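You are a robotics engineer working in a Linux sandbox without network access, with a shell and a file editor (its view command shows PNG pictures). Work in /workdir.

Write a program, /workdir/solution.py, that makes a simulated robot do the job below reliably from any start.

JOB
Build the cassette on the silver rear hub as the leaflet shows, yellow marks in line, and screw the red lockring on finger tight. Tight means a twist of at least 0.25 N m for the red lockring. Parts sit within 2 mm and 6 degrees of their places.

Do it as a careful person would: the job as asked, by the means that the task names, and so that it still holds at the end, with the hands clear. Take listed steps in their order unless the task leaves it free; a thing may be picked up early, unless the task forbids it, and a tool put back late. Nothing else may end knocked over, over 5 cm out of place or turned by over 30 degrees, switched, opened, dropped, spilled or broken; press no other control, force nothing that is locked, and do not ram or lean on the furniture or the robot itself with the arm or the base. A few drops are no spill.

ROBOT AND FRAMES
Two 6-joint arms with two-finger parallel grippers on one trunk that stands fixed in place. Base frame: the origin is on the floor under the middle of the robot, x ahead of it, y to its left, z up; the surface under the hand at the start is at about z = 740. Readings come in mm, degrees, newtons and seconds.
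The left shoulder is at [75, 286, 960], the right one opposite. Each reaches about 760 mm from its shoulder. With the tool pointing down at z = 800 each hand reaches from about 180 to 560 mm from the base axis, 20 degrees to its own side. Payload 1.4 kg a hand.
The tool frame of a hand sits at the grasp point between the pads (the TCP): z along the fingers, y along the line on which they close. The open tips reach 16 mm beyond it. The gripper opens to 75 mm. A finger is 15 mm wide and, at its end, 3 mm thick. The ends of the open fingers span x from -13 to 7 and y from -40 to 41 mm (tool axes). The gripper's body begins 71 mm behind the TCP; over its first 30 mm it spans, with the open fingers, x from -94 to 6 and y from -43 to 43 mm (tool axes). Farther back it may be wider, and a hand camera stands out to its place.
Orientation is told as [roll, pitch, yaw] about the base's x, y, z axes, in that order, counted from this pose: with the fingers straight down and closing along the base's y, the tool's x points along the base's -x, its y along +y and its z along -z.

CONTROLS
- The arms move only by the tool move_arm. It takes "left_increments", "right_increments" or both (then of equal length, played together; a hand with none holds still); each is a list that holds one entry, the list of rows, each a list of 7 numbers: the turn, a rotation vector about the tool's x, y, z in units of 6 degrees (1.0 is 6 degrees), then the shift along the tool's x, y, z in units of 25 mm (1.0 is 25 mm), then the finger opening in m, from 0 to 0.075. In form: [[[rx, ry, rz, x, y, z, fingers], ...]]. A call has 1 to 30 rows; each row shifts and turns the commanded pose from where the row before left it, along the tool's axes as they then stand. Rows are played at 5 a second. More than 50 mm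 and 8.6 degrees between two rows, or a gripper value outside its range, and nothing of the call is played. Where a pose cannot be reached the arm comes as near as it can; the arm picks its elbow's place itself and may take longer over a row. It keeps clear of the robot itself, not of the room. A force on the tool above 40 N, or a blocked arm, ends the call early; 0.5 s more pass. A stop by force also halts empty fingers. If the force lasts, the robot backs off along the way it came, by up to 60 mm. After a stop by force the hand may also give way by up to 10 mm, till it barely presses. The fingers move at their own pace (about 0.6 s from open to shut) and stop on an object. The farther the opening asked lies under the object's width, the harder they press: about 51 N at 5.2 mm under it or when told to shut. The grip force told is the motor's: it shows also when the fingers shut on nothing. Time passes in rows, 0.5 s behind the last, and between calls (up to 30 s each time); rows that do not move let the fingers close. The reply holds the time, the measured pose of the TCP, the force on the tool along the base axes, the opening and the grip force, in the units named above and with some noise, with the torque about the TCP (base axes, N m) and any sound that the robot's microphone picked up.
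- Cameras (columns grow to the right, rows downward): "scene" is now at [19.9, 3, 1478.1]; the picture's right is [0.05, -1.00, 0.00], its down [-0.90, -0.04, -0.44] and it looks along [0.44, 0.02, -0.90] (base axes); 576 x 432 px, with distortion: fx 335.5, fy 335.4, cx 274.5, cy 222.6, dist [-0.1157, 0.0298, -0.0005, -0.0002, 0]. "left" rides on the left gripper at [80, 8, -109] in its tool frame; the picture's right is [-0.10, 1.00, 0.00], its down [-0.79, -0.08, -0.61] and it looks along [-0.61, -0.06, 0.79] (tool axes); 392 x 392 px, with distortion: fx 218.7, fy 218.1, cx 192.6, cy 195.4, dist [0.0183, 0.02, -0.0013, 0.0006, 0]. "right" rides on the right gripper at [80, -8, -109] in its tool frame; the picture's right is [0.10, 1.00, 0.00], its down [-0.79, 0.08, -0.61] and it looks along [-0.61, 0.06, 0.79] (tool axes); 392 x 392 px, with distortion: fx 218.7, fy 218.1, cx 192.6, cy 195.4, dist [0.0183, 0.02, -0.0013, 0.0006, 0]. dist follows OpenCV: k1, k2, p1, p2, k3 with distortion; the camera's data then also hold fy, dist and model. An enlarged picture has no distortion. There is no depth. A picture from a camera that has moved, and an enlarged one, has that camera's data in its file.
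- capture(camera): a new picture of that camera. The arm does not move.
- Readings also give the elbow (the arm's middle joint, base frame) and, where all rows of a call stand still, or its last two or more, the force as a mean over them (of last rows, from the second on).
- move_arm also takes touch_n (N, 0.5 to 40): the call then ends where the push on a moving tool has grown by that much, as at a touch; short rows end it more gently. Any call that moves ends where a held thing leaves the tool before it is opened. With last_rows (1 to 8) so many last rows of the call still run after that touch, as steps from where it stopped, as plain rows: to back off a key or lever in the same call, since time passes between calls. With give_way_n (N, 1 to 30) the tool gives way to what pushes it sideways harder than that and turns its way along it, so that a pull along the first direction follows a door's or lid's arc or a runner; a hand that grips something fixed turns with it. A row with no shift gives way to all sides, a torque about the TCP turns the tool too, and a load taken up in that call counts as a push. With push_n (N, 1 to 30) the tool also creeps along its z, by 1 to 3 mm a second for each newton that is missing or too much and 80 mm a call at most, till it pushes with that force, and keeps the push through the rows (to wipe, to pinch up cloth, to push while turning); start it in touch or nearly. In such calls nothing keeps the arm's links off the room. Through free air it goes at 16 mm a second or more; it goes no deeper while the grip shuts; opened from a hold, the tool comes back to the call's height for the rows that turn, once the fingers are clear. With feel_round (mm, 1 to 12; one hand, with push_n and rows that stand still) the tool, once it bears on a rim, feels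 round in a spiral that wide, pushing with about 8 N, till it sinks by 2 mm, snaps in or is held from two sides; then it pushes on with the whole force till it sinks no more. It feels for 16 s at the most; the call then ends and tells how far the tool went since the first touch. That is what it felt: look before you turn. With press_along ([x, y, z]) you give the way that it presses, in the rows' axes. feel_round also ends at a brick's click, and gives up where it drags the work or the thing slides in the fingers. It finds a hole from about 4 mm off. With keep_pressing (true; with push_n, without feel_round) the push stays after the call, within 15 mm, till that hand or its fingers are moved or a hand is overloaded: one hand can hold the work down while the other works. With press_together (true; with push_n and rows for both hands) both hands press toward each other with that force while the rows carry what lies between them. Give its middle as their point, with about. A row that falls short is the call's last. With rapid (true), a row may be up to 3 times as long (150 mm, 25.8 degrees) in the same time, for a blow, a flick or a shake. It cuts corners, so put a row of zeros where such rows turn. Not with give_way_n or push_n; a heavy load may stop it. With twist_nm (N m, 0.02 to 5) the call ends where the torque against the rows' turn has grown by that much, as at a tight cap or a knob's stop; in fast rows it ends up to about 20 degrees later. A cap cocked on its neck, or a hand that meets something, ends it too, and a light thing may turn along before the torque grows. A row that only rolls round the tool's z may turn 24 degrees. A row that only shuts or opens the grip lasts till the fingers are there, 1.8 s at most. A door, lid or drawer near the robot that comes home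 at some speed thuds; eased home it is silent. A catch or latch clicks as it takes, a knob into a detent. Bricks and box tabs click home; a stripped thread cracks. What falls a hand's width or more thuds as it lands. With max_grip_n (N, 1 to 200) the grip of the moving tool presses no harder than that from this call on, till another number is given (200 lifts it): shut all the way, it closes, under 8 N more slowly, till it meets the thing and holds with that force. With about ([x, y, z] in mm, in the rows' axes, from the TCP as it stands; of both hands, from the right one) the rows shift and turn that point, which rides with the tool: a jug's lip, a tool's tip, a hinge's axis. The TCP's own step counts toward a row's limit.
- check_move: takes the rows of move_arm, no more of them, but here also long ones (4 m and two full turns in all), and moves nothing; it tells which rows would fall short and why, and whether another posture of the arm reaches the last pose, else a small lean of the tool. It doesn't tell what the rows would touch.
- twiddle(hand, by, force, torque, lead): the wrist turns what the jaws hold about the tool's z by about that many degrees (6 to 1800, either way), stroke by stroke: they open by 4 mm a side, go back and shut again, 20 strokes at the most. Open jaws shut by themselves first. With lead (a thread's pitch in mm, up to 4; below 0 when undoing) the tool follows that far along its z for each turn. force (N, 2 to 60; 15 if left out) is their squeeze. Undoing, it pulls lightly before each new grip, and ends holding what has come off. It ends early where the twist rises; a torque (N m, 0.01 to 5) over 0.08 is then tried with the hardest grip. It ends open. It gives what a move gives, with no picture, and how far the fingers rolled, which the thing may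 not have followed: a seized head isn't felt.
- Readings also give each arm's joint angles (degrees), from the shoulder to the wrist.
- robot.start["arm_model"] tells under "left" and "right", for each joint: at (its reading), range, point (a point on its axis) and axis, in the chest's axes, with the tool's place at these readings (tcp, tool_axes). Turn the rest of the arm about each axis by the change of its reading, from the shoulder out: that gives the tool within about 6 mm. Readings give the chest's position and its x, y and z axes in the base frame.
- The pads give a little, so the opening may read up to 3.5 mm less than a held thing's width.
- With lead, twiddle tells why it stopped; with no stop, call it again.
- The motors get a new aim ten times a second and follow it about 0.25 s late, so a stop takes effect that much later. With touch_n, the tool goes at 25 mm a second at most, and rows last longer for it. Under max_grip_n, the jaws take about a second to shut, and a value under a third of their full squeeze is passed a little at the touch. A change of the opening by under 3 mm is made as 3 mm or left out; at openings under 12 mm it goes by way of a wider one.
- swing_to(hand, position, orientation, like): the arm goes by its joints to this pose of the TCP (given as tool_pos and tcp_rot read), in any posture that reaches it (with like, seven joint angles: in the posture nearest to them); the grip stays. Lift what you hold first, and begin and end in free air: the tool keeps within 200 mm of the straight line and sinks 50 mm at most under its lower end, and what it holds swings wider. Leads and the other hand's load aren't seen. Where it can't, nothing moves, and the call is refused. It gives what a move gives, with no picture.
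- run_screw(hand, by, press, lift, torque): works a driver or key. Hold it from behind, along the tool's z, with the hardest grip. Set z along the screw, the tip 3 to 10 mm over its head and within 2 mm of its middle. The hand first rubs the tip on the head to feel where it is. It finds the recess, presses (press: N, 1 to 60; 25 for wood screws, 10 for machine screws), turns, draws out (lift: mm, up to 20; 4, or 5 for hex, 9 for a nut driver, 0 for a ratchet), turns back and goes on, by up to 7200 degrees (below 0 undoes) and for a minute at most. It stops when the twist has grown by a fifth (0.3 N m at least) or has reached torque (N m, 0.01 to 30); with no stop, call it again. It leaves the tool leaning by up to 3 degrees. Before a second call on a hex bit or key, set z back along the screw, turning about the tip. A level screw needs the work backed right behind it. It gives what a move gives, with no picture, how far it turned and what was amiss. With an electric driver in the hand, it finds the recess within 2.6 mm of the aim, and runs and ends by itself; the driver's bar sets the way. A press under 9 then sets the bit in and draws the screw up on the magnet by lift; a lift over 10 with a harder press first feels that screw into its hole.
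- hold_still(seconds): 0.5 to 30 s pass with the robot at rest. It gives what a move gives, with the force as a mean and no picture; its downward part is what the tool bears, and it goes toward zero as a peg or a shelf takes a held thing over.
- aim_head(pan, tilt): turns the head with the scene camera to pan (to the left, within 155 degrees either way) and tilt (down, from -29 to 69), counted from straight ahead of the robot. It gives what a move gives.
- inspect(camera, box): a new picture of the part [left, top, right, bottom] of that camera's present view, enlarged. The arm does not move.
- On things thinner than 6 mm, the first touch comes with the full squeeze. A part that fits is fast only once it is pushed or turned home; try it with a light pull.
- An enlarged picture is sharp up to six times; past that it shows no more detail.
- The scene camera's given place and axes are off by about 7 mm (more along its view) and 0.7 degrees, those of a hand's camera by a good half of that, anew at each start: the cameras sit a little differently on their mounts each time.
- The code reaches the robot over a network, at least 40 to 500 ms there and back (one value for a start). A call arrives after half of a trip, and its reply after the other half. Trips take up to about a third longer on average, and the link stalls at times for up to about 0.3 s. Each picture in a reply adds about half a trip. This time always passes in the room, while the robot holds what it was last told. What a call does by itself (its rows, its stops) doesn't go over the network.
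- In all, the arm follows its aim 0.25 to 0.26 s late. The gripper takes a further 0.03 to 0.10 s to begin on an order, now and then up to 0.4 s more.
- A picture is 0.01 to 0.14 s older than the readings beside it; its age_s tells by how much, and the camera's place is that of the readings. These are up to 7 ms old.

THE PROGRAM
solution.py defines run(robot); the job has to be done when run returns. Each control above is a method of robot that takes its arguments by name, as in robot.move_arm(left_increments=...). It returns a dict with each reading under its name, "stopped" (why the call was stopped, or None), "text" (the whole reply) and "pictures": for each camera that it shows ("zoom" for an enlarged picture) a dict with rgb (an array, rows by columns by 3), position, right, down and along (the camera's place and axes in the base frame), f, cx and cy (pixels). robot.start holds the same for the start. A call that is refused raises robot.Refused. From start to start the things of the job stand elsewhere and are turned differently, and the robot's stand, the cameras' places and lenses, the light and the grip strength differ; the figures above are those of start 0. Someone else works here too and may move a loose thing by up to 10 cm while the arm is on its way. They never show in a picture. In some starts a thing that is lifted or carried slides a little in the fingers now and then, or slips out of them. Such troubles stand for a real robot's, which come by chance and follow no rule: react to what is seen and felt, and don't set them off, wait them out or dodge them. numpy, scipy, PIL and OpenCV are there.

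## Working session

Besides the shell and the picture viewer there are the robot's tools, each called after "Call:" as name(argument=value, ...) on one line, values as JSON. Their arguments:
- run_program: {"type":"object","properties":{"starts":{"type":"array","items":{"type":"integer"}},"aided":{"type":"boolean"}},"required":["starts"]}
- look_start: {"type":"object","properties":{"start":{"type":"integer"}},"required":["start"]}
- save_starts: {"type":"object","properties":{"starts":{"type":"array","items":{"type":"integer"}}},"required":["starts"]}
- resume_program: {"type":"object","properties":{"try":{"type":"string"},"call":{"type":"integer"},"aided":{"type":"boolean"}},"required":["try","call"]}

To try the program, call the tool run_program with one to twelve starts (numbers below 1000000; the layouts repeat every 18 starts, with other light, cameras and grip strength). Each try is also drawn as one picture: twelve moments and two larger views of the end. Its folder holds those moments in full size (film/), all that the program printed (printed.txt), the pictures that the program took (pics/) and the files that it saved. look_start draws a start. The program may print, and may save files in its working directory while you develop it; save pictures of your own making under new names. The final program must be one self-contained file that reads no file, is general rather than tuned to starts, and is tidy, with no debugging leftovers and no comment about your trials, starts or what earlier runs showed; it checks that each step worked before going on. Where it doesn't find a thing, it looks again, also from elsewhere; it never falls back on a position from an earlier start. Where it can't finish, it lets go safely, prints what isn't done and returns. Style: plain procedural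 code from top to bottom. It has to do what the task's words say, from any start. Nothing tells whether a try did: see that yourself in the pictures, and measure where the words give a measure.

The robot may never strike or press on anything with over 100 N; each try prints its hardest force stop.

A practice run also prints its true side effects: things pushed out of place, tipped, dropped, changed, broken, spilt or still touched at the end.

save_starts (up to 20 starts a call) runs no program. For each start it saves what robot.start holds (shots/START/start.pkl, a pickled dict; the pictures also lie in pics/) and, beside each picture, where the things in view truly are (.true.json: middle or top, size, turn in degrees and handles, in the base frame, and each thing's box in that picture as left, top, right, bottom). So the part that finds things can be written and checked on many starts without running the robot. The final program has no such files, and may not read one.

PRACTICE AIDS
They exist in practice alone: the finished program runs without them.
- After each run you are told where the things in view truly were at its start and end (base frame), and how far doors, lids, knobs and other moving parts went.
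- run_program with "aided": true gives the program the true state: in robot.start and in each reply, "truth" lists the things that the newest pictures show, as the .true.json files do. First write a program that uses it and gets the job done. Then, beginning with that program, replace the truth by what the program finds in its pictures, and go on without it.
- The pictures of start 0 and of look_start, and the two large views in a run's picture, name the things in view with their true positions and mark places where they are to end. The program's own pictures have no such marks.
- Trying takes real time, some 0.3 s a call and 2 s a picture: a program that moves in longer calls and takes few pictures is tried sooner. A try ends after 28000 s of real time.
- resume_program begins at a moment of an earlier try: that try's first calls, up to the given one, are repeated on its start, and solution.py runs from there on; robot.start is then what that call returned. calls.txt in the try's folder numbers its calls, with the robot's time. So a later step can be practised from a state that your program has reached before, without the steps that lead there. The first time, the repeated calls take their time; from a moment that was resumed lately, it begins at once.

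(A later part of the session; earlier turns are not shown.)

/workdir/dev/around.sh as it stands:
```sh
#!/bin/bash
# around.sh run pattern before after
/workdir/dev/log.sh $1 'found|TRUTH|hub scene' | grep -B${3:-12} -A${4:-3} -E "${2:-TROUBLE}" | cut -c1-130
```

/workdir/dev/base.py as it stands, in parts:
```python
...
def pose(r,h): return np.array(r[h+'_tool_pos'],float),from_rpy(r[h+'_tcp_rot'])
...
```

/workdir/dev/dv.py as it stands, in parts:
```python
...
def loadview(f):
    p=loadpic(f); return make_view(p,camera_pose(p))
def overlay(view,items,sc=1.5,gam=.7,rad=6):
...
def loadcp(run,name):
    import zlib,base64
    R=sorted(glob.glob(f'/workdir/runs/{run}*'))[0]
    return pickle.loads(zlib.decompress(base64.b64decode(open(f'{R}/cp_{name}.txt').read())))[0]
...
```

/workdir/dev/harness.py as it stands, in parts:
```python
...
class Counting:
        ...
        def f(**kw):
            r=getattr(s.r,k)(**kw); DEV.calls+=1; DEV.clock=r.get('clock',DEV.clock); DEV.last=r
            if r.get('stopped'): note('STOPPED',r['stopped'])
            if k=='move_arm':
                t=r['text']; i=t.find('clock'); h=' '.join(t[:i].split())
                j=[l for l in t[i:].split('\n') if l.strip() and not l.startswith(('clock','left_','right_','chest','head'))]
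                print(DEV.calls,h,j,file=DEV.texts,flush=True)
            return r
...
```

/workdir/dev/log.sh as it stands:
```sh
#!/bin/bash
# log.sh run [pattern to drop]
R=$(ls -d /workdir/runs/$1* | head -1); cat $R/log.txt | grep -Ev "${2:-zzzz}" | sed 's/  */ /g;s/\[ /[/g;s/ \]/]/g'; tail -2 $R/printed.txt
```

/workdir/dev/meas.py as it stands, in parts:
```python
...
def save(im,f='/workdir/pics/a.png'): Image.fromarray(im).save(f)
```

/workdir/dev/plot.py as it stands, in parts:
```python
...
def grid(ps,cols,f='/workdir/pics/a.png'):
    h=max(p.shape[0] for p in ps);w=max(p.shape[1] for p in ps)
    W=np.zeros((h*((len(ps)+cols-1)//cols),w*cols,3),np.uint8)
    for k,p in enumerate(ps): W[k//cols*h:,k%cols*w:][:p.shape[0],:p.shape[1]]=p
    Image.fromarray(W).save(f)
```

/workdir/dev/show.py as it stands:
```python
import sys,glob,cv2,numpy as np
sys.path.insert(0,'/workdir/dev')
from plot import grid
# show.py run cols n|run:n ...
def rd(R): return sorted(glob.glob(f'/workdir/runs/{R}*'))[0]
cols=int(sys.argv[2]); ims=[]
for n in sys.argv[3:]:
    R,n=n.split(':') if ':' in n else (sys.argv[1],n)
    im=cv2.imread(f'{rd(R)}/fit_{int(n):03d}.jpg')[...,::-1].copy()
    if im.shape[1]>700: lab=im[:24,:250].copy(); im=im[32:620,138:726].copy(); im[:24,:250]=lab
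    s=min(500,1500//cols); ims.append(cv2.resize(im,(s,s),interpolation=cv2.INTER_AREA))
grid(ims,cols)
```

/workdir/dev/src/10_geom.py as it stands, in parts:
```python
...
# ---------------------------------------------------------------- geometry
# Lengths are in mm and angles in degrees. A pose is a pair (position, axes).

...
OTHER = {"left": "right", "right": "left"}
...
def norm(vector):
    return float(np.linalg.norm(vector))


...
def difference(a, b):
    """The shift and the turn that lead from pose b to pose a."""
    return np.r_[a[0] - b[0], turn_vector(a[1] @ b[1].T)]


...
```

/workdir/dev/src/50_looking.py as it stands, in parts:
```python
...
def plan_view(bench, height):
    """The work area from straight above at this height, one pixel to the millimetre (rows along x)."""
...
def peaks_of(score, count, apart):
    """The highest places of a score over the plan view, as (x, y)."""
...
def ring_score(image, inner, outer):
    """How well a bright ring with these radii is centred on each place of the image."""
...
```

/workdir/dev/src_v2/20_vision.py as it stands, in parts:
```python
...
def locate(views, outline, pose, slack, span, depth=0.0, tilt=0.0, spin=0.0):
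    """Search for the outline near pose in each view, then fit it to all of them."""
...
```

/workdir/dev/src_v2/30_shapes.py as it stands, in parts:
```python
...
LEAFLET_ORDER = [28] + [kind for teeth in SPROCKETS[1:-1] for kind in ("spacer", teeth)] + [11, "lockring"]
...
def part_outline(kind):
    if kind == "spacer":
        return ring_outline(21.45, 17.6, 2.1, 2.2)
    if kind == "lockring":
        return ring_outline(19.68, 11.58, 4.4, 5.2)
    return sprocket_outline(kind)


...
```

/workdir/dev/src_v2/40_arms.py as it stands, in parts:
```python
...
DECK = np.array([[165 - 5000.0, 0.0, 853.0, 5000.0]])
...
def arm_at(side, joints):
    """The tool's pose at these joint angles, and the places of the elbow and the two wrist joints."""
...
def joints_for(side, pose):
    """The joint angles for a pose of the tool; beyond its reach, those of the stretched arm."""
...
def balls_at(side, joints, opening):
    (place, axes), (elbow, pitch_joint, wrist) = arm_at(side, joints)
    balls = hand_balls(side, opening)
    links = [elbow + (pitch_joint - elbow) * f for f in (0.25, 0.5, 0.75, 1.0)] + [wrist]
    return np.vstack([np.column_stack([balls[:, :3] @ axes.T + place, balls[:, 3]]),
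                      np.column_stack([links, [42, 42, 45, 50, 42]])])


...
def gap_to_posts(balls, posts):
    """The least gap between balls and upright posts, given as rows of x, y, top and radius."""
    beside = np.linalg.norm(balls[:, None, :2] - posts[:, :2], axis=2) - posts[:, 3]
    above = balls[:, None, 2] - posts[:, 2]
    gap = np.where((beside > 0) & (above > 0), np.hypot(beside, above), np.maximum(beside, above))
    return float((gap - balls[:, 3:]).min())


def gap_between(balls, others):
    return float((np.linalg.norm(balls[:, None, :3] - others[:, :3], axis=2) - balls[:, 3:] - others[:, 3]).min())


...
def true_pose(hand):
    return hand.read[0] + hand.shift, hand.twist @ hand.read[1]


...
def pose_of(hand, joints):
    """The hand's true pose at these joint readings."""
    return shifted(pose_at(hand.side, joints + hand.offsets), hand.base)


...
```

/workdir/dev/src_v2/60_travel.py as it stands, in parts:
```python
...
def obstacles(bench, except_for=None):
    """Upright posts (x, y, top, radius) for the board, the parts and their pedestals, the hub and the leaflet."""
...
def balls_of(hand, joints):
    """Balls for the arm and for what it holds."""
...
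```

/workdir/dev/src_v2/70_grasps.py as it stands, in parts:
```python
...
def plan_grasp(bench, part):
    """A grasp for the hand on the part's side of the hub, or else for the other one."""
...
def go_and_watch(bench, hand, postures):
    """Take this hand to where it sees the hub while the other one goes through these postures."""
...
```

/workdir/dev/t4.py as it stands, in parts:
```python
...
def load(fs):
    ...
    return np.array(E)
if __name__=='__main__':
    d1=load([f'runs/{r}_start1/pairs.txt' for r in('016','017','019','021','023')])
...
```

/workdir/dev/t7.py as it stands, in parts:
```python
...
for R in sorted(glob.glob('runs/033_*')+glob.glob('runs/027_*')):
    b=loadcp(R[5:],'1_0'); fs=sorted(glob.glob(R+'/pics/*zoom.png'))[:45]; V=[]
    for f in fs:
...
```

View /workdir/pics/a.png

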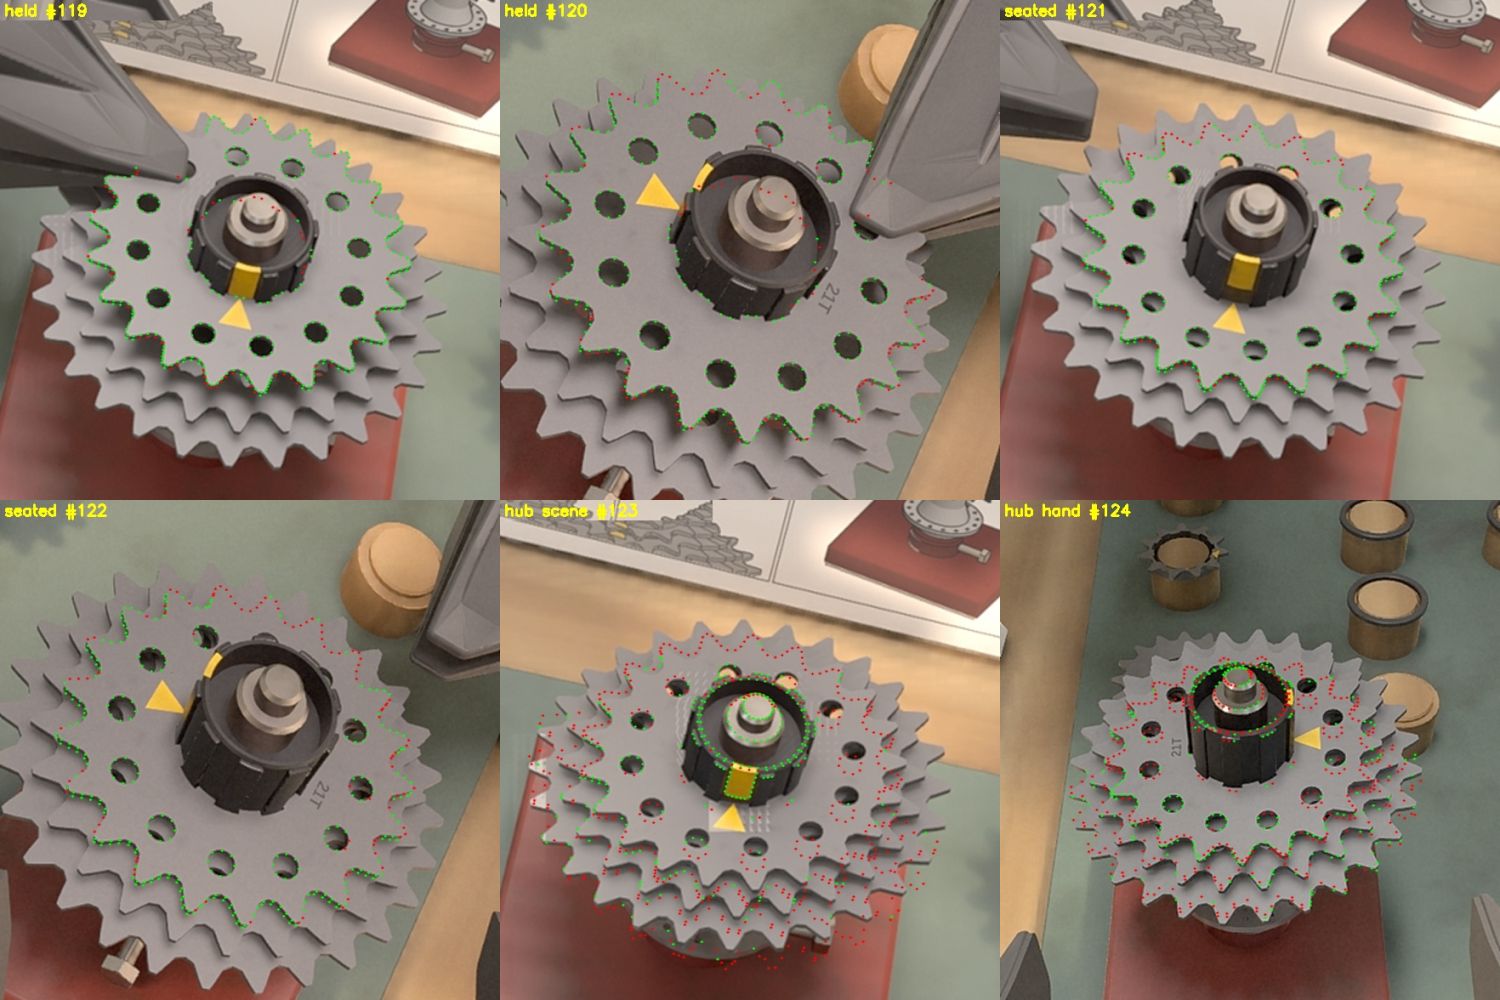

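```bash
cd /workdir; cat > dev/t10.py <<'E'
exec(open('dev/dv.py').read())
b=loadcp(sys.argv[1],sys.argv[2]); kind=LEAFLET_ORDER[len(b.stack)]
def play(bench,hand,aims,*a,**k):
    posts=obstacles(bench)
    print(hand.name,'hub',bench.hub[0],'aim-read',difference(hand.aim,hand.read),'true-model',difference(true_pose(hand),pose_of(hand,joints_for(hand.side,hand.read))))
    for aim in [hand.aim]+aims[:int(sys.argv[3])]:
        j=joints_for(hand.side,aim); B=balls_of(hand,j); g=[gap_to_posts(B[i:i+1],posts) for i in range(len(B))]; i=int(np.argmin(g))
        p=pose_of(hand,j); print(j.round(0),'tcp',(p[0]-bench.hub[0]).round(0),'z',p[1][:,2].round(1),'gap',round(g[i],1),i,(B[i,:3]-bench.hub[0]).round(0))
    raise SystemExit
b.robot=None
parts=[p for p in b.parts if p.kind==kind]; part=min(parts,key=lambda part:norm(part.pose[0]-b.hub[0])); g=plan_grasp(b,part)
go_and_watch(b,b.hands[OTHER[g.hand.name]],g.postures)
E
python3 dev/t10.py 034_start36 5_0 14; grep -E '^(29[7-9]|30[0-3])' runs/034_start36/calls.txt | cut -c1-200
```

```text
left hub [425.75  -3.93 882.45] aim-read [ 0.18  1.7  -1.25 -0.04  0.13  0.  ] true-model [ 0.32 -0.16  0.6  -0.02  0.   -0.02]
[  8.  64.  99. -69.  10.  89.] tcp [ 40.  68. -16.] z [ 0.1 -1.  -0. ] gap 4.4 0 [ 36.  54. -55.]
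[  8.  62. 100. -66.  10.  89.] tcp [ 39.  70. -13.] z [ 0.1 -1.  -0. ] gap 5.1 0 [ 34.  57. -53.]
[  8.  61. 101. -63.  10.  89.] tcp [ 38.  73. -11.] z [ 0.1 -1.  -0. ] gap 5.9 0 [ 31.  59. -50.]
[  7.  60. 102. -60.  10.  88.] tcp [37. 75. -8.] z [ 0.1 -1.  -0. ] gap 7.0 0 [ 28.  62. -47.]
[  7.  58. 104. -57.  11.  88.] tcp [36. 77. -5.] z [ 0.1 -1.  -0. ] gap 8.2 0 [ 25.  64. -44.]
[  7.  57. 105. -53.  11.  88.] tcp [35. 80. -3.] z [ 0.1 -1.  -0.1] gap 9.9 0 [ 22.  67. -41.]
[  6.  55. 105. -48.  11.  88.] tcp [34. 83.  0.] z [ 0.1 -1.  -0.1] gap 11.8 0 [ 19.  70. -37.]
[  6.  53. 106. -44.  11.  88.] tcp [32. 86.  4.] z [ 0.1 -1.  -0.1] gap 14.0 0 [ 15.  73. -33.]
[  6.  52. 107. -39.  12.  87.] tcp [31. 89.  7.] z [ 0.1 -1.  -0.1] gap 17.0 0 [ 11.  77. -28.]
[  5.  50. 108. -33.  12.  87.] tcp [29. 92. 11.] z [ 0.1 -1.  -0.1] gap 21.3 0 [  7.  80. -23.]
[  5.  48. 108. -27.  12.  87.] tcp [28. 96. 15.] z [ 0.1 -1.  -0.1] gap 24.0 12 [118. 173.   9.]
[  4.  47. 108. -21.  13.  86.] tcp [26. 99. 19.] z [ 0.1 -1.  -0.2] gap 25.6 12 [114. 178.   7.]
[  4.  45. 108. -15.  13.  86.] tcp [ 24. 103.  23.] z [ 0.1 -1.  -0.2] gap 28.3 12 [110. 183.   5.]
[  3.  44. 108.  -8.  14.  86.] tcp [ 22. 107.  27.] z [ 0.1 -1.  -0.2] gap 32.1 12 [106. 188.   4.]
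[  3.  43. 108.  -2.  14.  85.] tcp [ 20. 111.  31.] z [ 0.1 -1.  -0.2] gap 36.8 12 [100. 193.   2.]
297 473.8 s move_arm
298 476.8 s move_arm
299 477.0 s inspect
300 477.4 s inspect
301 484.2 s move_arm
302 484.4 s inspect
303 484.9 s inspect
```

```bash
cd /workdir; dev/around.sh 034_start39 TROUBLE 9 1 | grep -v mark | head -40; grep -E 'out of reach|leant' runs/034_start*/texts.txt | cut -c1-420
```

```text
[162 284s] held #75 0.70 [0.3 0.8 -0.1 0. -0.1 0.1]
[162 284s] on hub [-0.7 -0.5 2.5] [-0.1 0.1 -0.1]
[163 290s] lower -8 [0.3 0.7 -5.7] [0.2 0.1 0.1] [0.6 -0.5 -0.3]
[164 294s] lower -22.20 [0.1 0.6 -19.1] [0.3 0.2 0.1] [0.2 0.5 0.]
[166 294s] held #77 0.70 [0.2 0.3 0.4 -0. -0. -0.1]
[166 294s] on hub [-0.1 0.3 -18.7] [0.3 0.2 -0.]
[170 299s] seated #79 0.65 [0.2 0.1 0.2] [0.2 0.1 0.1]
[170 299s] CHECKPOINT 3_0 170
[170 299s] PART spacer right [16. 37.2 0.3] 0.00
[171 305s] TROUBLE the left arm was short of its aim
[172 305s] CHECKPOINT 3_1 172
[173 306s] TROUBLE the left arm was short of its aim
[174 306s] CHECKPOINT 3_2 174
[175 308s] TROUBLE the left arm was short of its aim
Looking again, because the left arm was short of its aim.
runs/034_start39/texts.txt:171  ['left hand out of reach, approached as far as the arm can: row 16 (row 16: the arm would meet the other arm; short by 9.0 mm and 6.0 degrees)', "left joints allow a turn about the tool's z of: [90.0, 0.0]"]
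runs/034_start39/texts.txt:173  ['left hand out of reach, approached as far as the arm can: row 1 (row 1: the arm would meet the other arm; short by 13.0 mm and 2.0 degrees)', "left joints allow a turn about the tool's z of: [90.0, 0.0]"]
runs/034_start39/texts.txt:175  ['left hand out of reach, approached as far as the arm can: row 1 (row 1: the arm would meet the other arm; short by 15.0 mm and 3.0 degrees)', "left joints allow a turn about the tool's z of: [90.0, 0.0]"]
runs/034_start39/texts.txt:177  ['left hand out of reach, approached as far as the arm can: row 1 (row 1: the arm would meet the other arm; short by 15.0 mm and 3.0 degrees)', "left joints allow a turn about the tool's z of: [90.0, 0.0]"]
runs/034_start40/texts.txt:190  ["left hand out of reach, approached as far as the arm can: row 4 (row 4: the arm would meet the robot's body; short by 5.0 mm and 0.0 degrees)", "left joints allow a turn about the tool's z of: [0.0, -140.0]"]
```

```bash
cd /workdir; cat > dev/t11.py <<'E'
exec(open('dev/dv.py').read())
b=loadcp(sys.argv[1],sys.argv[2]); L,R=b.hands.values()
for h in (L,R):
    j=joints_for(h.side,h.read); print(h.name,j,h.read[0],h.read[1][:,2],'offs',h.offsets,h.base,h.opening); print(np.array(arm_at(h.side,j)[1]))
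A,B=[balls_at(h.side,joints_for(h.side,h.read),h.opening) for h in (L,R)]
D=np.linalg.norm(A[:,None,:3]-B[:,:3],axis=2)-A[:,3:]-B[:,3]
for k in np.argsort(D,axis=None)[:4]:
    i,j=np.unravel_index(k,D.shape); print(i,j,D[i,j].round(1),A[i],B[j])
A,B=[balls_of(h,joints_for(h.side,h.read)) for h in (L,R)]; print('with offsets',gap_between(A,B), 'deck', gap_to_posts(balls_at(1,joints_for(1,L.read),L.opening),DECK))
E
python3 dev/t11.py 034_start39 3_1; python3 dev/t11.py 034_start39 3_2 | tail -5; ls runs/034_start39/film | head -20; dev/around.sh 034_start40 TROUBLE 12 1 | grep -v mark | head -14
```

```text
left [ 50.16  26.14 116.59 -18.39 116.13 -27.29] [442.4 -15.7 885.1] [ 0.81 -0.29 -0.51] offs [ 0.88 -0.87  0.66  0.31  1.87  1.28] [8.5  4.6  1.13] 75.0
[[ 147.33  195.34 1197.  ]
 [ 272.97   44.76 1038.36]
 [ 312.12   -2.15  996.61]]
right [  39.4    19.28   65.5    61.52   83.18 -100.98] [ 451.9   -8.  1092.7] [ 0.35  0.44 -0.83] offs [-1.34  0.63 -0.28  3.73 -1.41  2.39] [10.51  2.66 -1.75] 75.0
[[ 142.8  -231.98 1209.2 ]
 [ 327.1   -80.57 1291.25]
 [ 358.83  -54.51 1229.69]]
17 1 54.3 [ 395.76  -35.83 1015.12    3.  ] [ 434.63  -25.92 1058.85    2.  ]
17 3 57.6 [ 395.76  -35.83 1015.12    3.  ] [ 410.19  -26.21 1077.38    4.  ]
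17 0 58.1 [ 395.76  -35.83 1015.12    3.  ] [ 440.96  -30.81 1058.92    2.  ]
16 1 59.6 [422.59 -45.3  998.4    3.  ] [ 434.63  -25.92 1058.85    2.  ]
with offsets 38.99456785148794 deck 161.1149112105912
17 1 51.9 [ 396.57  -34.33 1017.35    3.  ] [ 434.63  -25.92 1058.85    2.  ]
17 3 55.1 [ 396.57  -34.33 1017.35    3.  ] [ 410.19  -26.21 1077.38    4.  ]
17 0 55.9 [ 396.57  -34.33 1017.35    3.  ] [ 440.96  -30.81 1058.92    2.  ]
16 1 56.8 [ 423.47  -43.83 1000.77    3.  ] [ 434.63  -25.92 1058.85    2.  ]
with offsets 36.45170978812749 deck 161.6419652797401
00_0s.png
01_20s.png
02_39s.png
03_66s.png
04_88s.png
05_112s.png
06_149s.png
07_182s.png
08_224s.png
09_267s.png
10_305s.png
11_309s.png
[175 270s] hub hand #45 0.72 [0.1 0.3 -0.1 -0.1 0. -0.1]
[177 270s] held #48 0.63 [0.2 -0.2 -0.2 -0.2 -0.5 0.]
[177 270s] on hub [-0.2 0.6 -26.4] [0.2 0.7 0.2]
[181 277s] seated #50 0.94 [0.2 0.4 -0.1] [0.6 0.3 -0.]
[181 277s] CHECKPOINT 2_0 181
[181 277s] PART 24 left [5.6 9.2 0.9] 4.00
[184 284s] hub hand #52 0.80 [-0.2 -1.7 -1. 0.4 0.7 -0.2]
[185 284s] hub hand #53 0.81 [0. 0.1 -0.1 -0. -0. -0.]
[187 294s] sight #54 0.95 [-2.7 -1.1 -1.5 -1. -0.3 -0.3]
[188 300s] settled [2. 0.7 2.8 -0.1 -0.6 -0.]
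[189 300s] sight #55 0.93 [0.4 1.8 0.3 -0. -0.1 0.2]
[190 302s] TROUBLE the left arm was short of its aim
[191 302s] CHECKPOINT 2_1 191
```

View /workdir/runs/034_start39/film/11_309s.png

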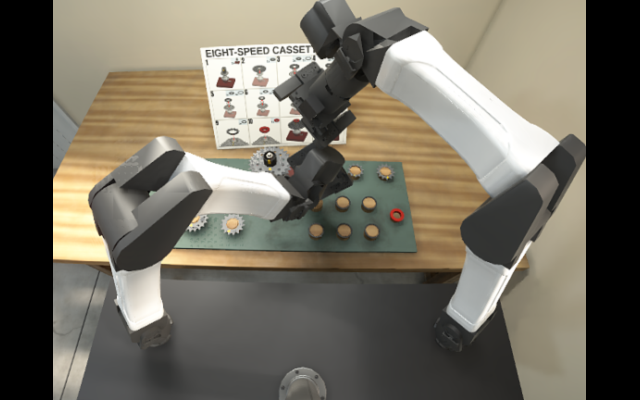

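```bash
cd /workdir; dev/log.sh 034_start40 'settled|mark|held|on hub|lower|hub hand|hub scene' | grep -A60 '^\[190 ' | cut -c1-150 | grep -Ev 'TRUTH.*(spacer|teen-tooth sprocket., .centre.: .4|eleven|lockring|twenty)' | grep -v 'found [1s]\|found lock' | head -50; python3 dev/t11.py 034_start40 2_1 | sed -n '1,4p;$p'
```

```text
[190 302s] TROUBLE the left arm was short of its aim
[191 302s] TRUTH {'name': 'nineteen-tooth sprocket', 'centre': [305.0, 255.0, 770.0], 'yaw': -98.0, 'tilt': 0, 'foot_top_z': [769.0, 771.0]}
[191 302s] TRUTH {'name': 'fifteen-tooth sprocket', 'centre': [290.0, 145.0, 770.0], 'yaw': -108.0, 'tilt': 0, 'foot_top_z': [769.0, 771.0]}
[191 302s] TRUTH {'name': 'silver rear hub', 'centre': [435.0, 45.0, 819.0], 'yaw': -90.0, 'tilt': 0, 'foot_top_z': [749.0, 888.0]}
[191 302s] CHECKPOINT 2_1 191
[207 326s] found 24 [452.9 204.8 774.9] 164.96 0.90
[208 326s] found 21 [288.3 370.3 771.8] -160.09 0.92
[249 356s] found 24 [450.7 206. 772.1] 164.87 0.90
[250 356s] found 21 [286. 371.4 770.2] -160.18 0.93
[292 388s] found 24 [455.2 203.5 776.3] 164.86 0.91
[293 388s] found 21 [291. 369.2 772.8] -160.16 0.92
[322 388s] survey 9 [434.7 35.1 887.] 179.79 753.65
[322 388s] PART 24 left [9.9 4.6 0.9] 4.00
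[328 429s] sight #59 0.91 [-2. -0.8 0.5 -0.3 0.1 -0.2]
[330 434s] sight #60 0.90 [0.4 0.9 0.4 -0. -0. 0.1]
left [ 39.81  44.94 157.91 -79.49 124.65 -68.8 ] [383.7 197.2 781.4] [ 0.89 -0.   -0.45] offs [ 0.27  0.12 -0.53  0.83 -0.31  0.18] [ 1.41 -8.3   3.04] 22.0
[[ 218.61  167.79 1146.86]
 [ 188.    193.31  897.79]
 [ 235.47  153.73  857.1 ]]
with offsets 289.8609679427409 deck 2.1542335303631006
```

```bash
cd /workdir; sed -i 's/^parts=\[p for.*/if len(sys.argv)>4: stand_back(b)\n&/' dev/t10.py; python3 dev/t10.py 034_start40 2_1 14 park; python3 - <<'E'
exec(open('/workdir/dev/dv.py').read())
b=loadcp('034_start40','2_1'); print([(p.kind,(p.pose[0]-b.hub[0]).round(0)) for p in b.parts if p.kind in(24,21,19,15)])
E
```

```text
left hub [434.66  35.13 887.19] aim-read [0. 0. 0. 0. 0. 0.] true-model [ 1.32 -1.4   1.79  0.3   0.15  0.03]
[ 40.  45. 158. -79. 125. -69.] tcp [ -49.  151. -105.] z [ 0.9 -0.  -0.5] gap -15.1 6 [ -55.  155. -147.]
[ 38.  43. 158. -77. 124. -67.] tcp [ -46.  158. -103.] z [ 0.9  0.  -0.5] gap -12.7 6 [ -52.  162. -144.]
[ 36.  40. 158. -73. 123. -66.] tcp [ -43.  167. -100.] z [ 0.9  0.  -0.5] gap -10.2 6 [ -50.  169. -142.]
[ 34.  38. 158. -70. 123. -65.] tcp [-40. 175. -98.] z [ 0.9  0.1 -0.5] gap -7.8 6 [ -48.  176. -139.]
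[ 33.  36. 158. -67. 122. -63.] tcp [-37. 183. -95.] z [ 0.9  0.1 -0.5] gap -5.1 6 [ -46.  184. -137.]
[ 31.  33. 157. -63. 121. -62.] tcp [-34. 192. -93.] z [ 0.8  0.1 -0.5] gap -2.4 6 [ -43.  191. -134.]
[ 28.  31. 157. -59. 120. -60.] tcp [-31. 201. -90.] z [ 0.8  0.1 -0.5] gap 0.8 6 [ -40.  200. -131.]
[ 26.  28. 156. -55. 119. -59.] tcp [-27. 211. -87.] z [ 0.8  0.1 -0.6] gap 3.8 6 [ -37.  208. -128.]
[ 24.  26. 155. -50. 118. -57.] tcp [-23. 222. -84.] z [ 0.8  0.2 -0.6] gap 7.4 6 [ -34.  217. -124.]
[ 21.  24. 153. -45. 117. -56.] tcp [-19. 234. -80.] z [ 0.8  0.2 -0.6] gap 11.4 6 [ -30.  228. -120.]
[ 18.  22. 151. -40. 116. -54.] tcp [-14. 246. -76.] z [ 0.8  0.2 -0.6] gap 15.5 6 [ -26.  238. -116.]
[ 15.  20. 149. -34. 114. -52.] tcp [-10. 260. -72.] z [ 0.7  0.2 -0.6] gap 20.1 6 [ -22.  250. -111.]
[ 12.  19. 146. -28. 113. -50.] tcp [ -5. 274. -68.] z [ 0.7  0.2 -0.7] gap 25.2 6 [ -17.  262. -106.]
[  9.  18. 142. -22. 112. -48.] tcp [  1. 290. -63.] z [ 0.7  0.3 -0.7] gap 30.6 6 [ -12.  276. -101.]
[  5.  17. 138. -16. 110. -46.] tcp [  6. 306. -58.] z [ 0.6  0.3 -0.7] gap 21.2 6 [ -6. 290. -95.]
[(24, array([  21.,  168., -111.])), (21, array([-144.,  334., -114.])), (19, array([-129.,  209., -113.])), (15, array([-144.,   99., -112.]))]
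```

```bash
cd /workdir; dev/log.sh 034_start41 | grep -E 'found spacer|survey|TROUBLE' | cut -c1-100 | awk '{printf "%s | ",$0} NR%2==0{print ""}'; cat > dev/t12.py <<'E'
exec(open('dev/dv.py').read())
def plan_from(R,first=0):
    fs=[f for f in sorted(glob.glob(R+'/pics/*zoom.png')) if json.load(open(f.replace('.png','.json')))['position'][2]>1400][first:first+8]
    it=iter(fs); globals()['look']=lambda *a: loadview(next(it))
    return plan_view(None,771.)
if __name__=='__main__' and len(sys.argv)>1:
    ims=[]
    for r in sys.argv[1:]:
        plan=plan_from(glob.glob(f'runs/{r}*')[0]); s=ring_score(-np.log(plan.mean(2)+10),16.8,21.8)
        im=((plan/255)**.7*255).astype(np.uint8).copy()
        for k,p in enumerate(peaks_of(s,14,25)): c=(int(p[1]+560),int(p[0]-190)); cv2.circle(im,c,24,(255,0,0),1); cv2.putText(im,str(k),c,0,.5,(255,0,255),2)
        ims.append(im[::-1,::-1][:, 300:].copy())
    Image.fromarray(np.hstack(ims)).save('pics/a.png')
E
python3 dev/t12.py 034_start41 034_start38
```

```text
[37 19s] found spacer [350.8 -196.9 783.3] -0.01 0.85 | [37 19s] found spacer [351. -272.3 782.3] -0.80 0.82 | 
[37 19s] found spacer [266.7 -272.8 781.1] -0.61 0.81 | [37 19s] found spacer [352.6 -122.5 780.9] 0.15 0.77 | 
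[37 19s] found spacer [267.6 -198.1 779.6] -0.27 0.75 | [37 19s] found spacer [263.3 -120.8 782.1] -0.00 0.44 | 
[67 31s] found spacer [353.2 -195.4 780.5] 1.37 0.80 | [67 31s] found spacer [351.9 -270. 782.] -0.24 0.78 | 
[67 31s] found spacer [267.7 -270.7 780.5] -0.72 0.78 | [67 31s] found spacer [353.3 -120.1 780.9] 0.43 0.76 | 
[67 31s] found spacer [264.3 -193.1 781.5] 0.00 0.43 | [67 31s] found spacer [264. -118.7 782.] -0.00 0.42 | 
[98 42s] found spacer [348.4 -199. 782.7] -0.02 0.86 | [98 42s] found spacer [349. -274.4 781.1] -0.54 0.82 | 
[98 42s] found spacer [263.8 -274.4 781.8] -0.35 0.77 | [98 42s] found spacer [350.3 -124.7 779.6] 0.71 0.74 | 
[98 42s] found spacer [265.3 -200.5 778.7] 0.06 0.72 | [98 42s] found spacer [261.1 -122.7 781.2] 0.02 0.41 | 
[99 42s] survey 14 [422.8 0.6 891.3] -179.83 758.75 | [535 818s] TROUBLE the spacer can't be found | 
[562 840s] found spacer [505.7 3.1 768.7] 0.00 0.54 | [563 840s] survey 4 [427.1 2.5 889.4] 179.89 758.75 | 
[563 840s] TROUBLE neither hand can bring the spacer to the hub | [586 848s] found spacer [505.6 3.1 768.9] -0.01 0.54 | 
[587 848s] survey 4 [427. 2.4 889.6] 179.86 758.75 | [587 848s] TROUBLE neither hand can bring the spacer to the hub | 
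```

View /workdir/pics/a.png

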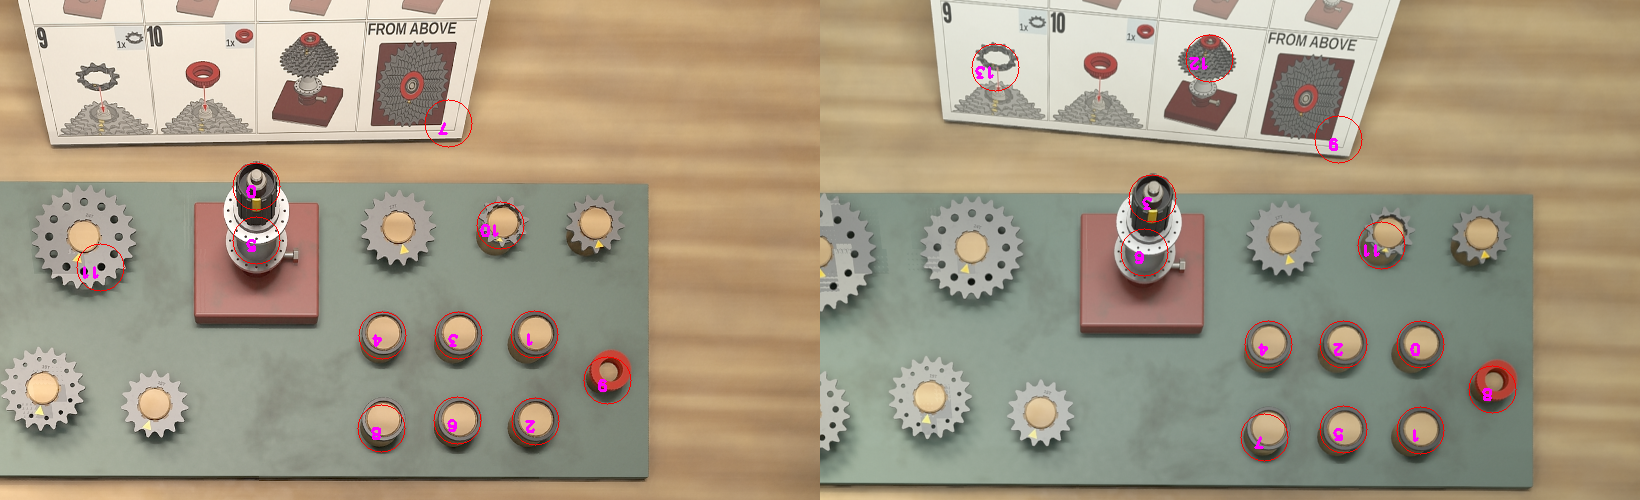

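```bash
cd /workdir; cat > dev/t13.py <<'E'
exec(open('dev/dv.py').read())
def views_at(R,place,n=60):
    out=[]
    for f in sorted(glob.glob(R+'/pics/*zoom.png'))[:n]:
        j=json.load(open(f.replace('.png','.json')))
        d=(place-j['position']); u=np.array([d@j['right'],d@j['down']])/(d@j['along'])*j['f']+[j['cx'],j['cy']]
        if j['position'][2]>1400 and j['f']>1500 and norm(u-[288,216])<60: out.append(f)
    return out
if len(sys.argv)>1:
  ims=[]
  for r,place in (('034_start41',(263.3,-120.8,782.1)),('034_start38',(268,-180,775))):
    place=np.array(place,float); f=views_at('runs/'+r,place)[0]; v=loadview(f); o=part_outline('spacer')
    res=[]
    for dx in (-4,0,4,8):
        p,s=locate([v],o,(place+[dx,0,0],np.eye(3)),[20,20,5,1,1,30],6,5); res.append((s,p)); print(r,dx,p[0],round(s,2))
    for s,p in (min(res,key=lambda x:x[0]),max(res,key=lambda x:x[0])): ims.append(overlay(v,[(o,p)],3,rad=9)[400:900,614:1114])
  grid(ims,4)
E
python3 dev/t13.py 1
```

```text
034_start41 -4 [ 266.24 -121.83  781.51] 0.84
034_start41 0 [ 266.5  -121.78  781.43] 0.8
034_start41 4 [ 266.27 -121.85  781.44] 0.84
034_start41 8 [ 266.37 -121.89  781.21] 0.81
034_start38 -4 [ 256.95 -185.37  776.  ] 0.41
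034_start38 0 [ 260.58 -184.7   775.95] 0.3
034_start38 4 [ 264.17 -185.48  774.94] 0.19
034_start38 8 [ 267.89 -185.54  774.86] 0.13
```

View /workdir/pics/a.png

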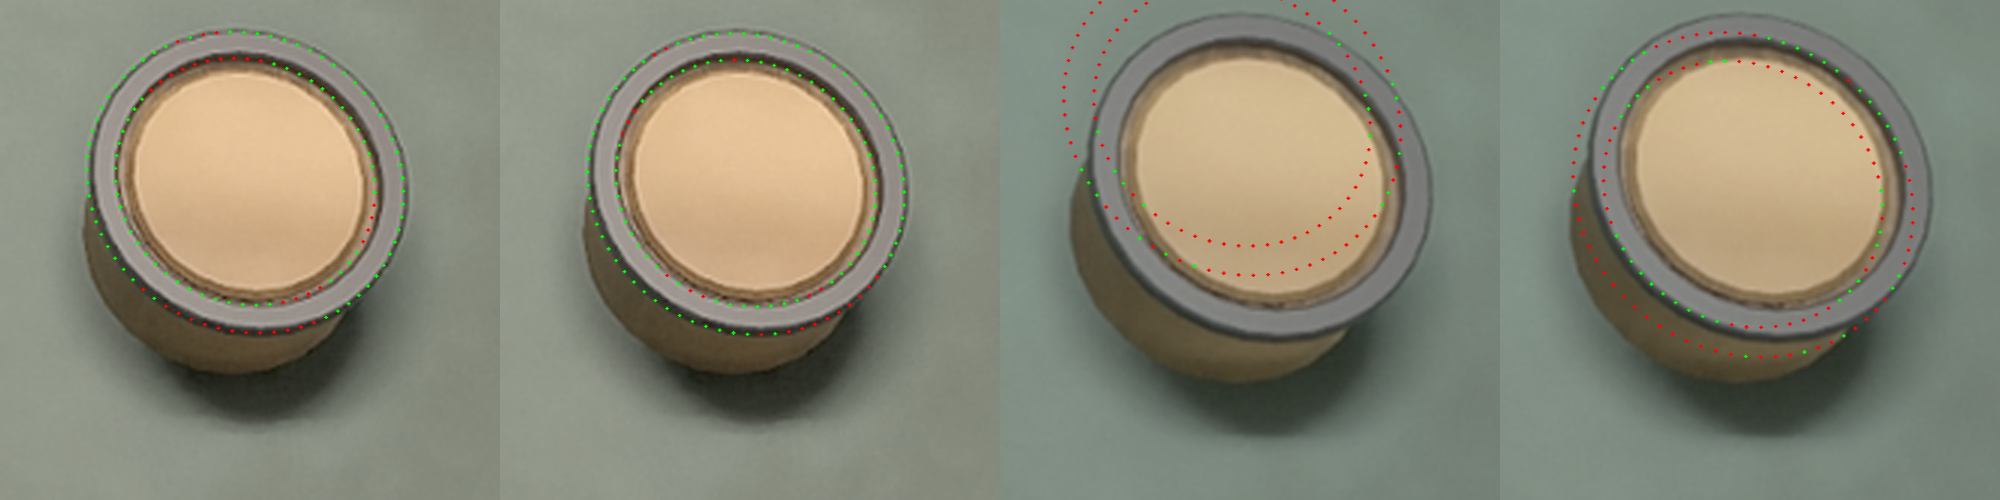

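```bash
cd /workdir; dev/log.sh 034_start47 'found|mark|hub scene' | grep -A42 'PART 17' | grep -Ev 'TRUTH.*(spacer|twenty|nineteen|fifteen|thirteen|eleven|lockring|hub|board)' | cut -c1-150 | head -36; for r in runs/034*; do echo -n "${r: -2}: "; awk '/PART/{k=$4} /gripped/{if(k==17)printf "%s ",$4} /picked/{if(k==17)printf "%s ",$4}' $r/log.txt; done
```

```text
[377 648s] PART 17 right [15.7 32. 0.6] 0.00
[379 648s] hub hand #213 0.65 [-0.5 -0.4 0.4 0.1 -0.1 -0.]
[380 648s] hub hand #214 0.62 [0.1 -0.1 -0.2 -0. -0. 0.]
[382 653s] sight #215 0.78 [1.9 -1.2 -0.4 -0.1 0.1 0.5]
[383 658s] settled [-0.5 0.5 -0.9 0.1 -0.1 -0.]
[384 658s] sight #216 0.80 [-0.3 2.2 -0.3 0. 0.1 0.2]
[385 662s] settled [0.2 1. 0. 0. 0. -0.1]
[386 662s] sight #217 0.83 [0. -1.3 0.1 0. -0.1 -0.1]
[386 662s] close_in [-0.7 -2.1 -0. -0. -0.2 -0.]
[387 666s] settled [-1. 0.3 -0.9 -0. 0.1 0.]
[388 666s] sight #218 0.84 [-0.2 -0.2 -0. -0. -0.1 -1.1]
[388 666s] close_in [0.3 0.2 0.7 0. -0.3 -1.1]
[389 670s] settled [0.3 -1.6 -1. 0.1 0.1 0.1]
[390 670s] sight #219 0.80 [0.7 -1.7 0.3 0. 0.1 -5.3]
[390 670s] close_in [0.2 0.1 1.4 -0.1 -0.1 -0.1]
[391 674s] settled [-0.4 0.2 1.3 -0. 0. 0.1]
[392 674s] sight #220 0.82 [-0.1 0.1 -0.2 -0. 0. -0.6]
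[392 674s] close_in [-0.1 0.4 -1.3 0. -0.1 -0.8]
[393 678s] settled [1.6 0.2 1.8 0. -0.5 -0.1]
[394 678s] sight #221 0.81 [0.1 -0.3 -0.3 -0. 0. -1.7]
[394 678s] close_in [-2. -0.3 -1.8 -0.1 0.4 -1.7]
[395 681s] settled [-0.3 -0.2 -0.3 -0. 0.2 -0.]
[396 681s] sight #222 0.83 [-0.1 0.4 0.5 -0. -0. -0.1]
[396 681s] close_in [-0.2 0.5 0.9 0. -0.2 -0.2]
[397 685s] settled [2. 1. 1.9 0. -0.4 0.]
[398 685s] sight #223 0.78 [-0.2 -0.4 -0.4 -0. 0.1 -0.4]
[398 685s] close_in [-2.4 -1. -1.9 -0. 0.4 -0.4]
[399 687s] gripped 71.00
[400 689s] picked 71.00 [-2.3 0.5 -0.4]
[401 691s] STOPPED stopped in row 5 (right hand): the held thing left the tool; the commanded pose is now the measured one
[401 691s] TROUBLE the right arm was stopped in row 5 (right hand): the held thing left the tool; the commanded pose is now the measured one
[402 691s] TRUTH {'name': 'seventeen-tooth sprocket', 'centre': [509.0, -203.0, 769.0], 'yaw': -85.0, 'tilt': 28, 'foot_top_z': [745.0, 793.0]}
36: 37: 71.00 71.00 38: 71.40 71.40 39: 40: 41: 71.00 71.00 42: 70.30 70.30 43: 70.40 70.40 44: 71.30 71.30 45: 70.80 70.80 46: 71.20 71.20 47: 71.00 71.00 
```

```bash
cd /workdir; python3 - <<'E'
import glob,re,numpy as np
out={}
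for R in sorted(glob.glob('runs/03[34]_*')):
    for l in open(R+'/log.txt'):
        w=l.split()
        if len(w)<3: continue
        if w[2]=='PART': k=w[3]; n=0
        if w[2]=='close_in': e=np.array(re.findall(r'\[([-\d. e+]+)\]',l[l.index(']')+1:])[0].split(),float); n+=1
        if w[2]=='gripped': out.setdefault(k,[]).append((R[-2:],e[:3],n))
for k,v in out.items():
    print(k,len(v),'tries',np.mean([n for _,_,n in v]).round(1),[(r,list(map(float,e))) for r,e,n in v if abs(e[2])>(1.0 if k not in('28','24','21','19') else 1.6) or abs(e[:2]).max()>2])
E
python3 dev/stat.py 034 | cut -c1-400
```

```text
28 22 tries 3.4 []
spacer 105 tries 2.6 []
24 22 tries 3.0 []
21 21 tries 2.5 []
19 18 tries 2.7 []
17 15 tries 5.3 [('42', [3.1, 1.2, 1.6]), ('47', [-2.4, -1.0, -1.9])]
15 14 tries 2.7 [('43', [0.4, -0.4, 1.6])]
13 14 tries 3.7 [('43', [2.3, -1.3, 2.8])]
11 13 tries 2.8 []
lockring 13 tries 2.6 []
start36 hub scene 0.46#123 hub hand 0.35#125 sight 0.78#13 held 0.6#44 seated 0.7#122
     L21
start37 hub scene 0.64#318 hub hand 0.41#399 sight 0.66#207 held 0.53#158 seated 0.67#234 ring 0.79#449
     
start38 hub scene 0.66#338 hub hand 0.55#484 sight 0.68#398 held 0.6#49 seated 0.6#238 ring 0.83#486
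     
start39 hub scene 0.81#1 hub hand 0.62#43 sight 0.62#34 held 0.56#54 seated 0.65#79
     
start40 hub scene 0.81#98 hub hand 0.67#124 sight 0.82#14 held 0.63#48 seated 0.74#72
     
start41 hub scene 0.71#230 hub hand 0.55#280 sight 0.73#58 held 0.57#100 seated 0.73#297
     spacer#240f[ 0.1 0.5 1.3 -2.9 -3.9 -0.1]
start42 hub scene 0.71#410 hub hand 0.49#587 sight 0.68#83 held 0.47#55 seated 0.76#296 ring 0.67#522
     L13; L13
start43 hub scene 0.66#381 hub hand 0.61#652 sight 0.66#570 held 0.54#362 seated 0.72#90 ring 0.87#664
     L13; L13; L13; L13; L13; L13; L13; L13; L13; L13; L13; L13; L13; L13; L13; L13
start44 hub scene 0.69#317 hub hand 0.51#270 sight 0.56#122 held 0.5#95 seated 0.7#229 ring 0.69#449
     L17
start45 hub scene 0.7#413 hub hand 0.5#361 sight 0.58#373 held 0.45#166 seated 0.7#366 ring 0.87#549
     Lspacer; Lspacer; L17; L11
start46 hub scene 0.61#354 hub hand 0.46#298 sight 0.49#34 held 0.48#159 seated 0.71#85 ring 0.64#522
     L13
start47 hub scene 0.67#212 hub hand 0.56#202 sight 0.7#82 held 0.4#102 seated 0.22#228
     spacer#86f[-0. 0.2 1.2 0.9 -3.4 -0.1]; SEAT 19#173 4.3 [-9.1 1.7]; spacer#193f[-0.8 -0.4 2.9 -0.9 -0.2 -0. ]; SEAT 17#228 13.7 [-0.4 -9. ]; SEAT 17#233 13.8 [ 0.4 -8.9]
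```

```bash
cd /workdir; dev/log.sh 034_start42 'found|mark|hub scene|settled|sight|hub hand|held' | sed -n '/PART 13/,/CHECKPOINT/p' | grep -v close_in | cut -c1-110; dev/around.sh 034_start46 TROUBLE 4 0;  dev/around.sh 034_start37 TROUBLE 8 0; python3 dev/show.py 034_start37 4 399 034_start46:298 034_start47:102 034_start46:34
```

```text
[609 934s] PART 13 right [19.4 54.4 0.4] 0.00
[627 968s] gripped 54.60
[628 970s] picked 54.60 [0.3 -1. -1.9]
[632 974s] on hub [-0.4 1. 27.7] [-0.5 -1.5 -0.6]
[636 982s] on hub [1.6 -1.1 17.8] [0.1 -0.1 0.3]
[640 986s] on hub [-1.9 -0.9 1.4] [0. 0. -0.2]
[644 990s] on hub [2. -0.2 3.] [0.1 -0. 0.]
[648 995s] on hub [-1. 2.4 1.9] [-0.1 0.1 -0.2]
[652 999s] on hub [0.1 1.7 3.3] [-0.3 0.1 0.1]
[656 1003s] on hub [0.7 -1.8 5.] [-0. 0.1 -0.1]
[660 1007s] on hub [-0.3 -1.1 3.8] [0. 0.2 0.]
[661 1013s] lower -8 [-4.1 -2.1 0.1] [-0.5 1.2 0.] [1.1 0.9 1.2]
[662 1018s] lower -8 [1. -0.9 -3.3] [-0.7 1.1 0.] [2.7 1.3 1.]
[666 1019s] on hub [0.7 0.2 -1.8] [-0.6 0.9 0.]
[670 1023s] on hub [0.6 -0.5 3.5] [-0. -0.4 -0.]
[671 1028s] lower -8 [-2.1 0.1 0.] [-0.5 1. 0.1] [-2.3 -0.9 2.1]
[672 1034s] lower -8 [-2.4 -0.7 0.2] [-0.7 1.6 -0.] [1. 0.6 3.1]
[673 1038s] lower -8 [0.3 -0.4 -2.9] [-0.5 1.2 -0.3] [2.3 2.2 2.5]
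[677 1039s] on hub [0.1 -0.1 -2.4] [-0.5 1. -0.2]
[681 1044s] seated #465 0.81 [0.4 -0.2 0.6] [-0. -0. 0.2]
[681 1044s] CHECKPOINT 13_0 681
[164 278s] on hub [0.1 0.4 -19.6] [0. 0.1 -0.]
[168 282s] seated #85 0.71 [1. 0.3 1.] [0.1 0.1 -0.1]
[168 282s] CHECKPOINT 3_0 168
[168 282s] PART spacer right [18. 39. 0.3] 0.00
[168 282s] TROUBLE there is no free way for the left arm
[593 966s] held #394 0.61 [0.1 0.2 -0.1 -0.3 -0.2 -0.]
[593 966s] on hub [1.4 -0.3 18.] [0.5 -0.1 0.1]
[594 971s] settled [0.2 0.1 0.7 -0.1 -0.1 -0.]
[595 971s] hub hand #395 0.46 [-0.4 -0.4 -0.1 0.3 0. 0.3]
[597 971s] held #398 0.71 [-0.7 -0.4 0.2 -0. -0.3 0.]
[597 971s] on hub [0. -0.2 4.1] [0.5 0.4 -0.4]
[598 975s] lower -3 [-0.4 1.1 2.1] [0.3 0.6 -0.1] [1. 0.1 1.9]
[600 978s] hub hand #399 0.41 [-1.9 -1.6 1.2 -0.4 0.6 0.5]
[600 978s] TROUBLE the right hand's camera can't make out the hub
```

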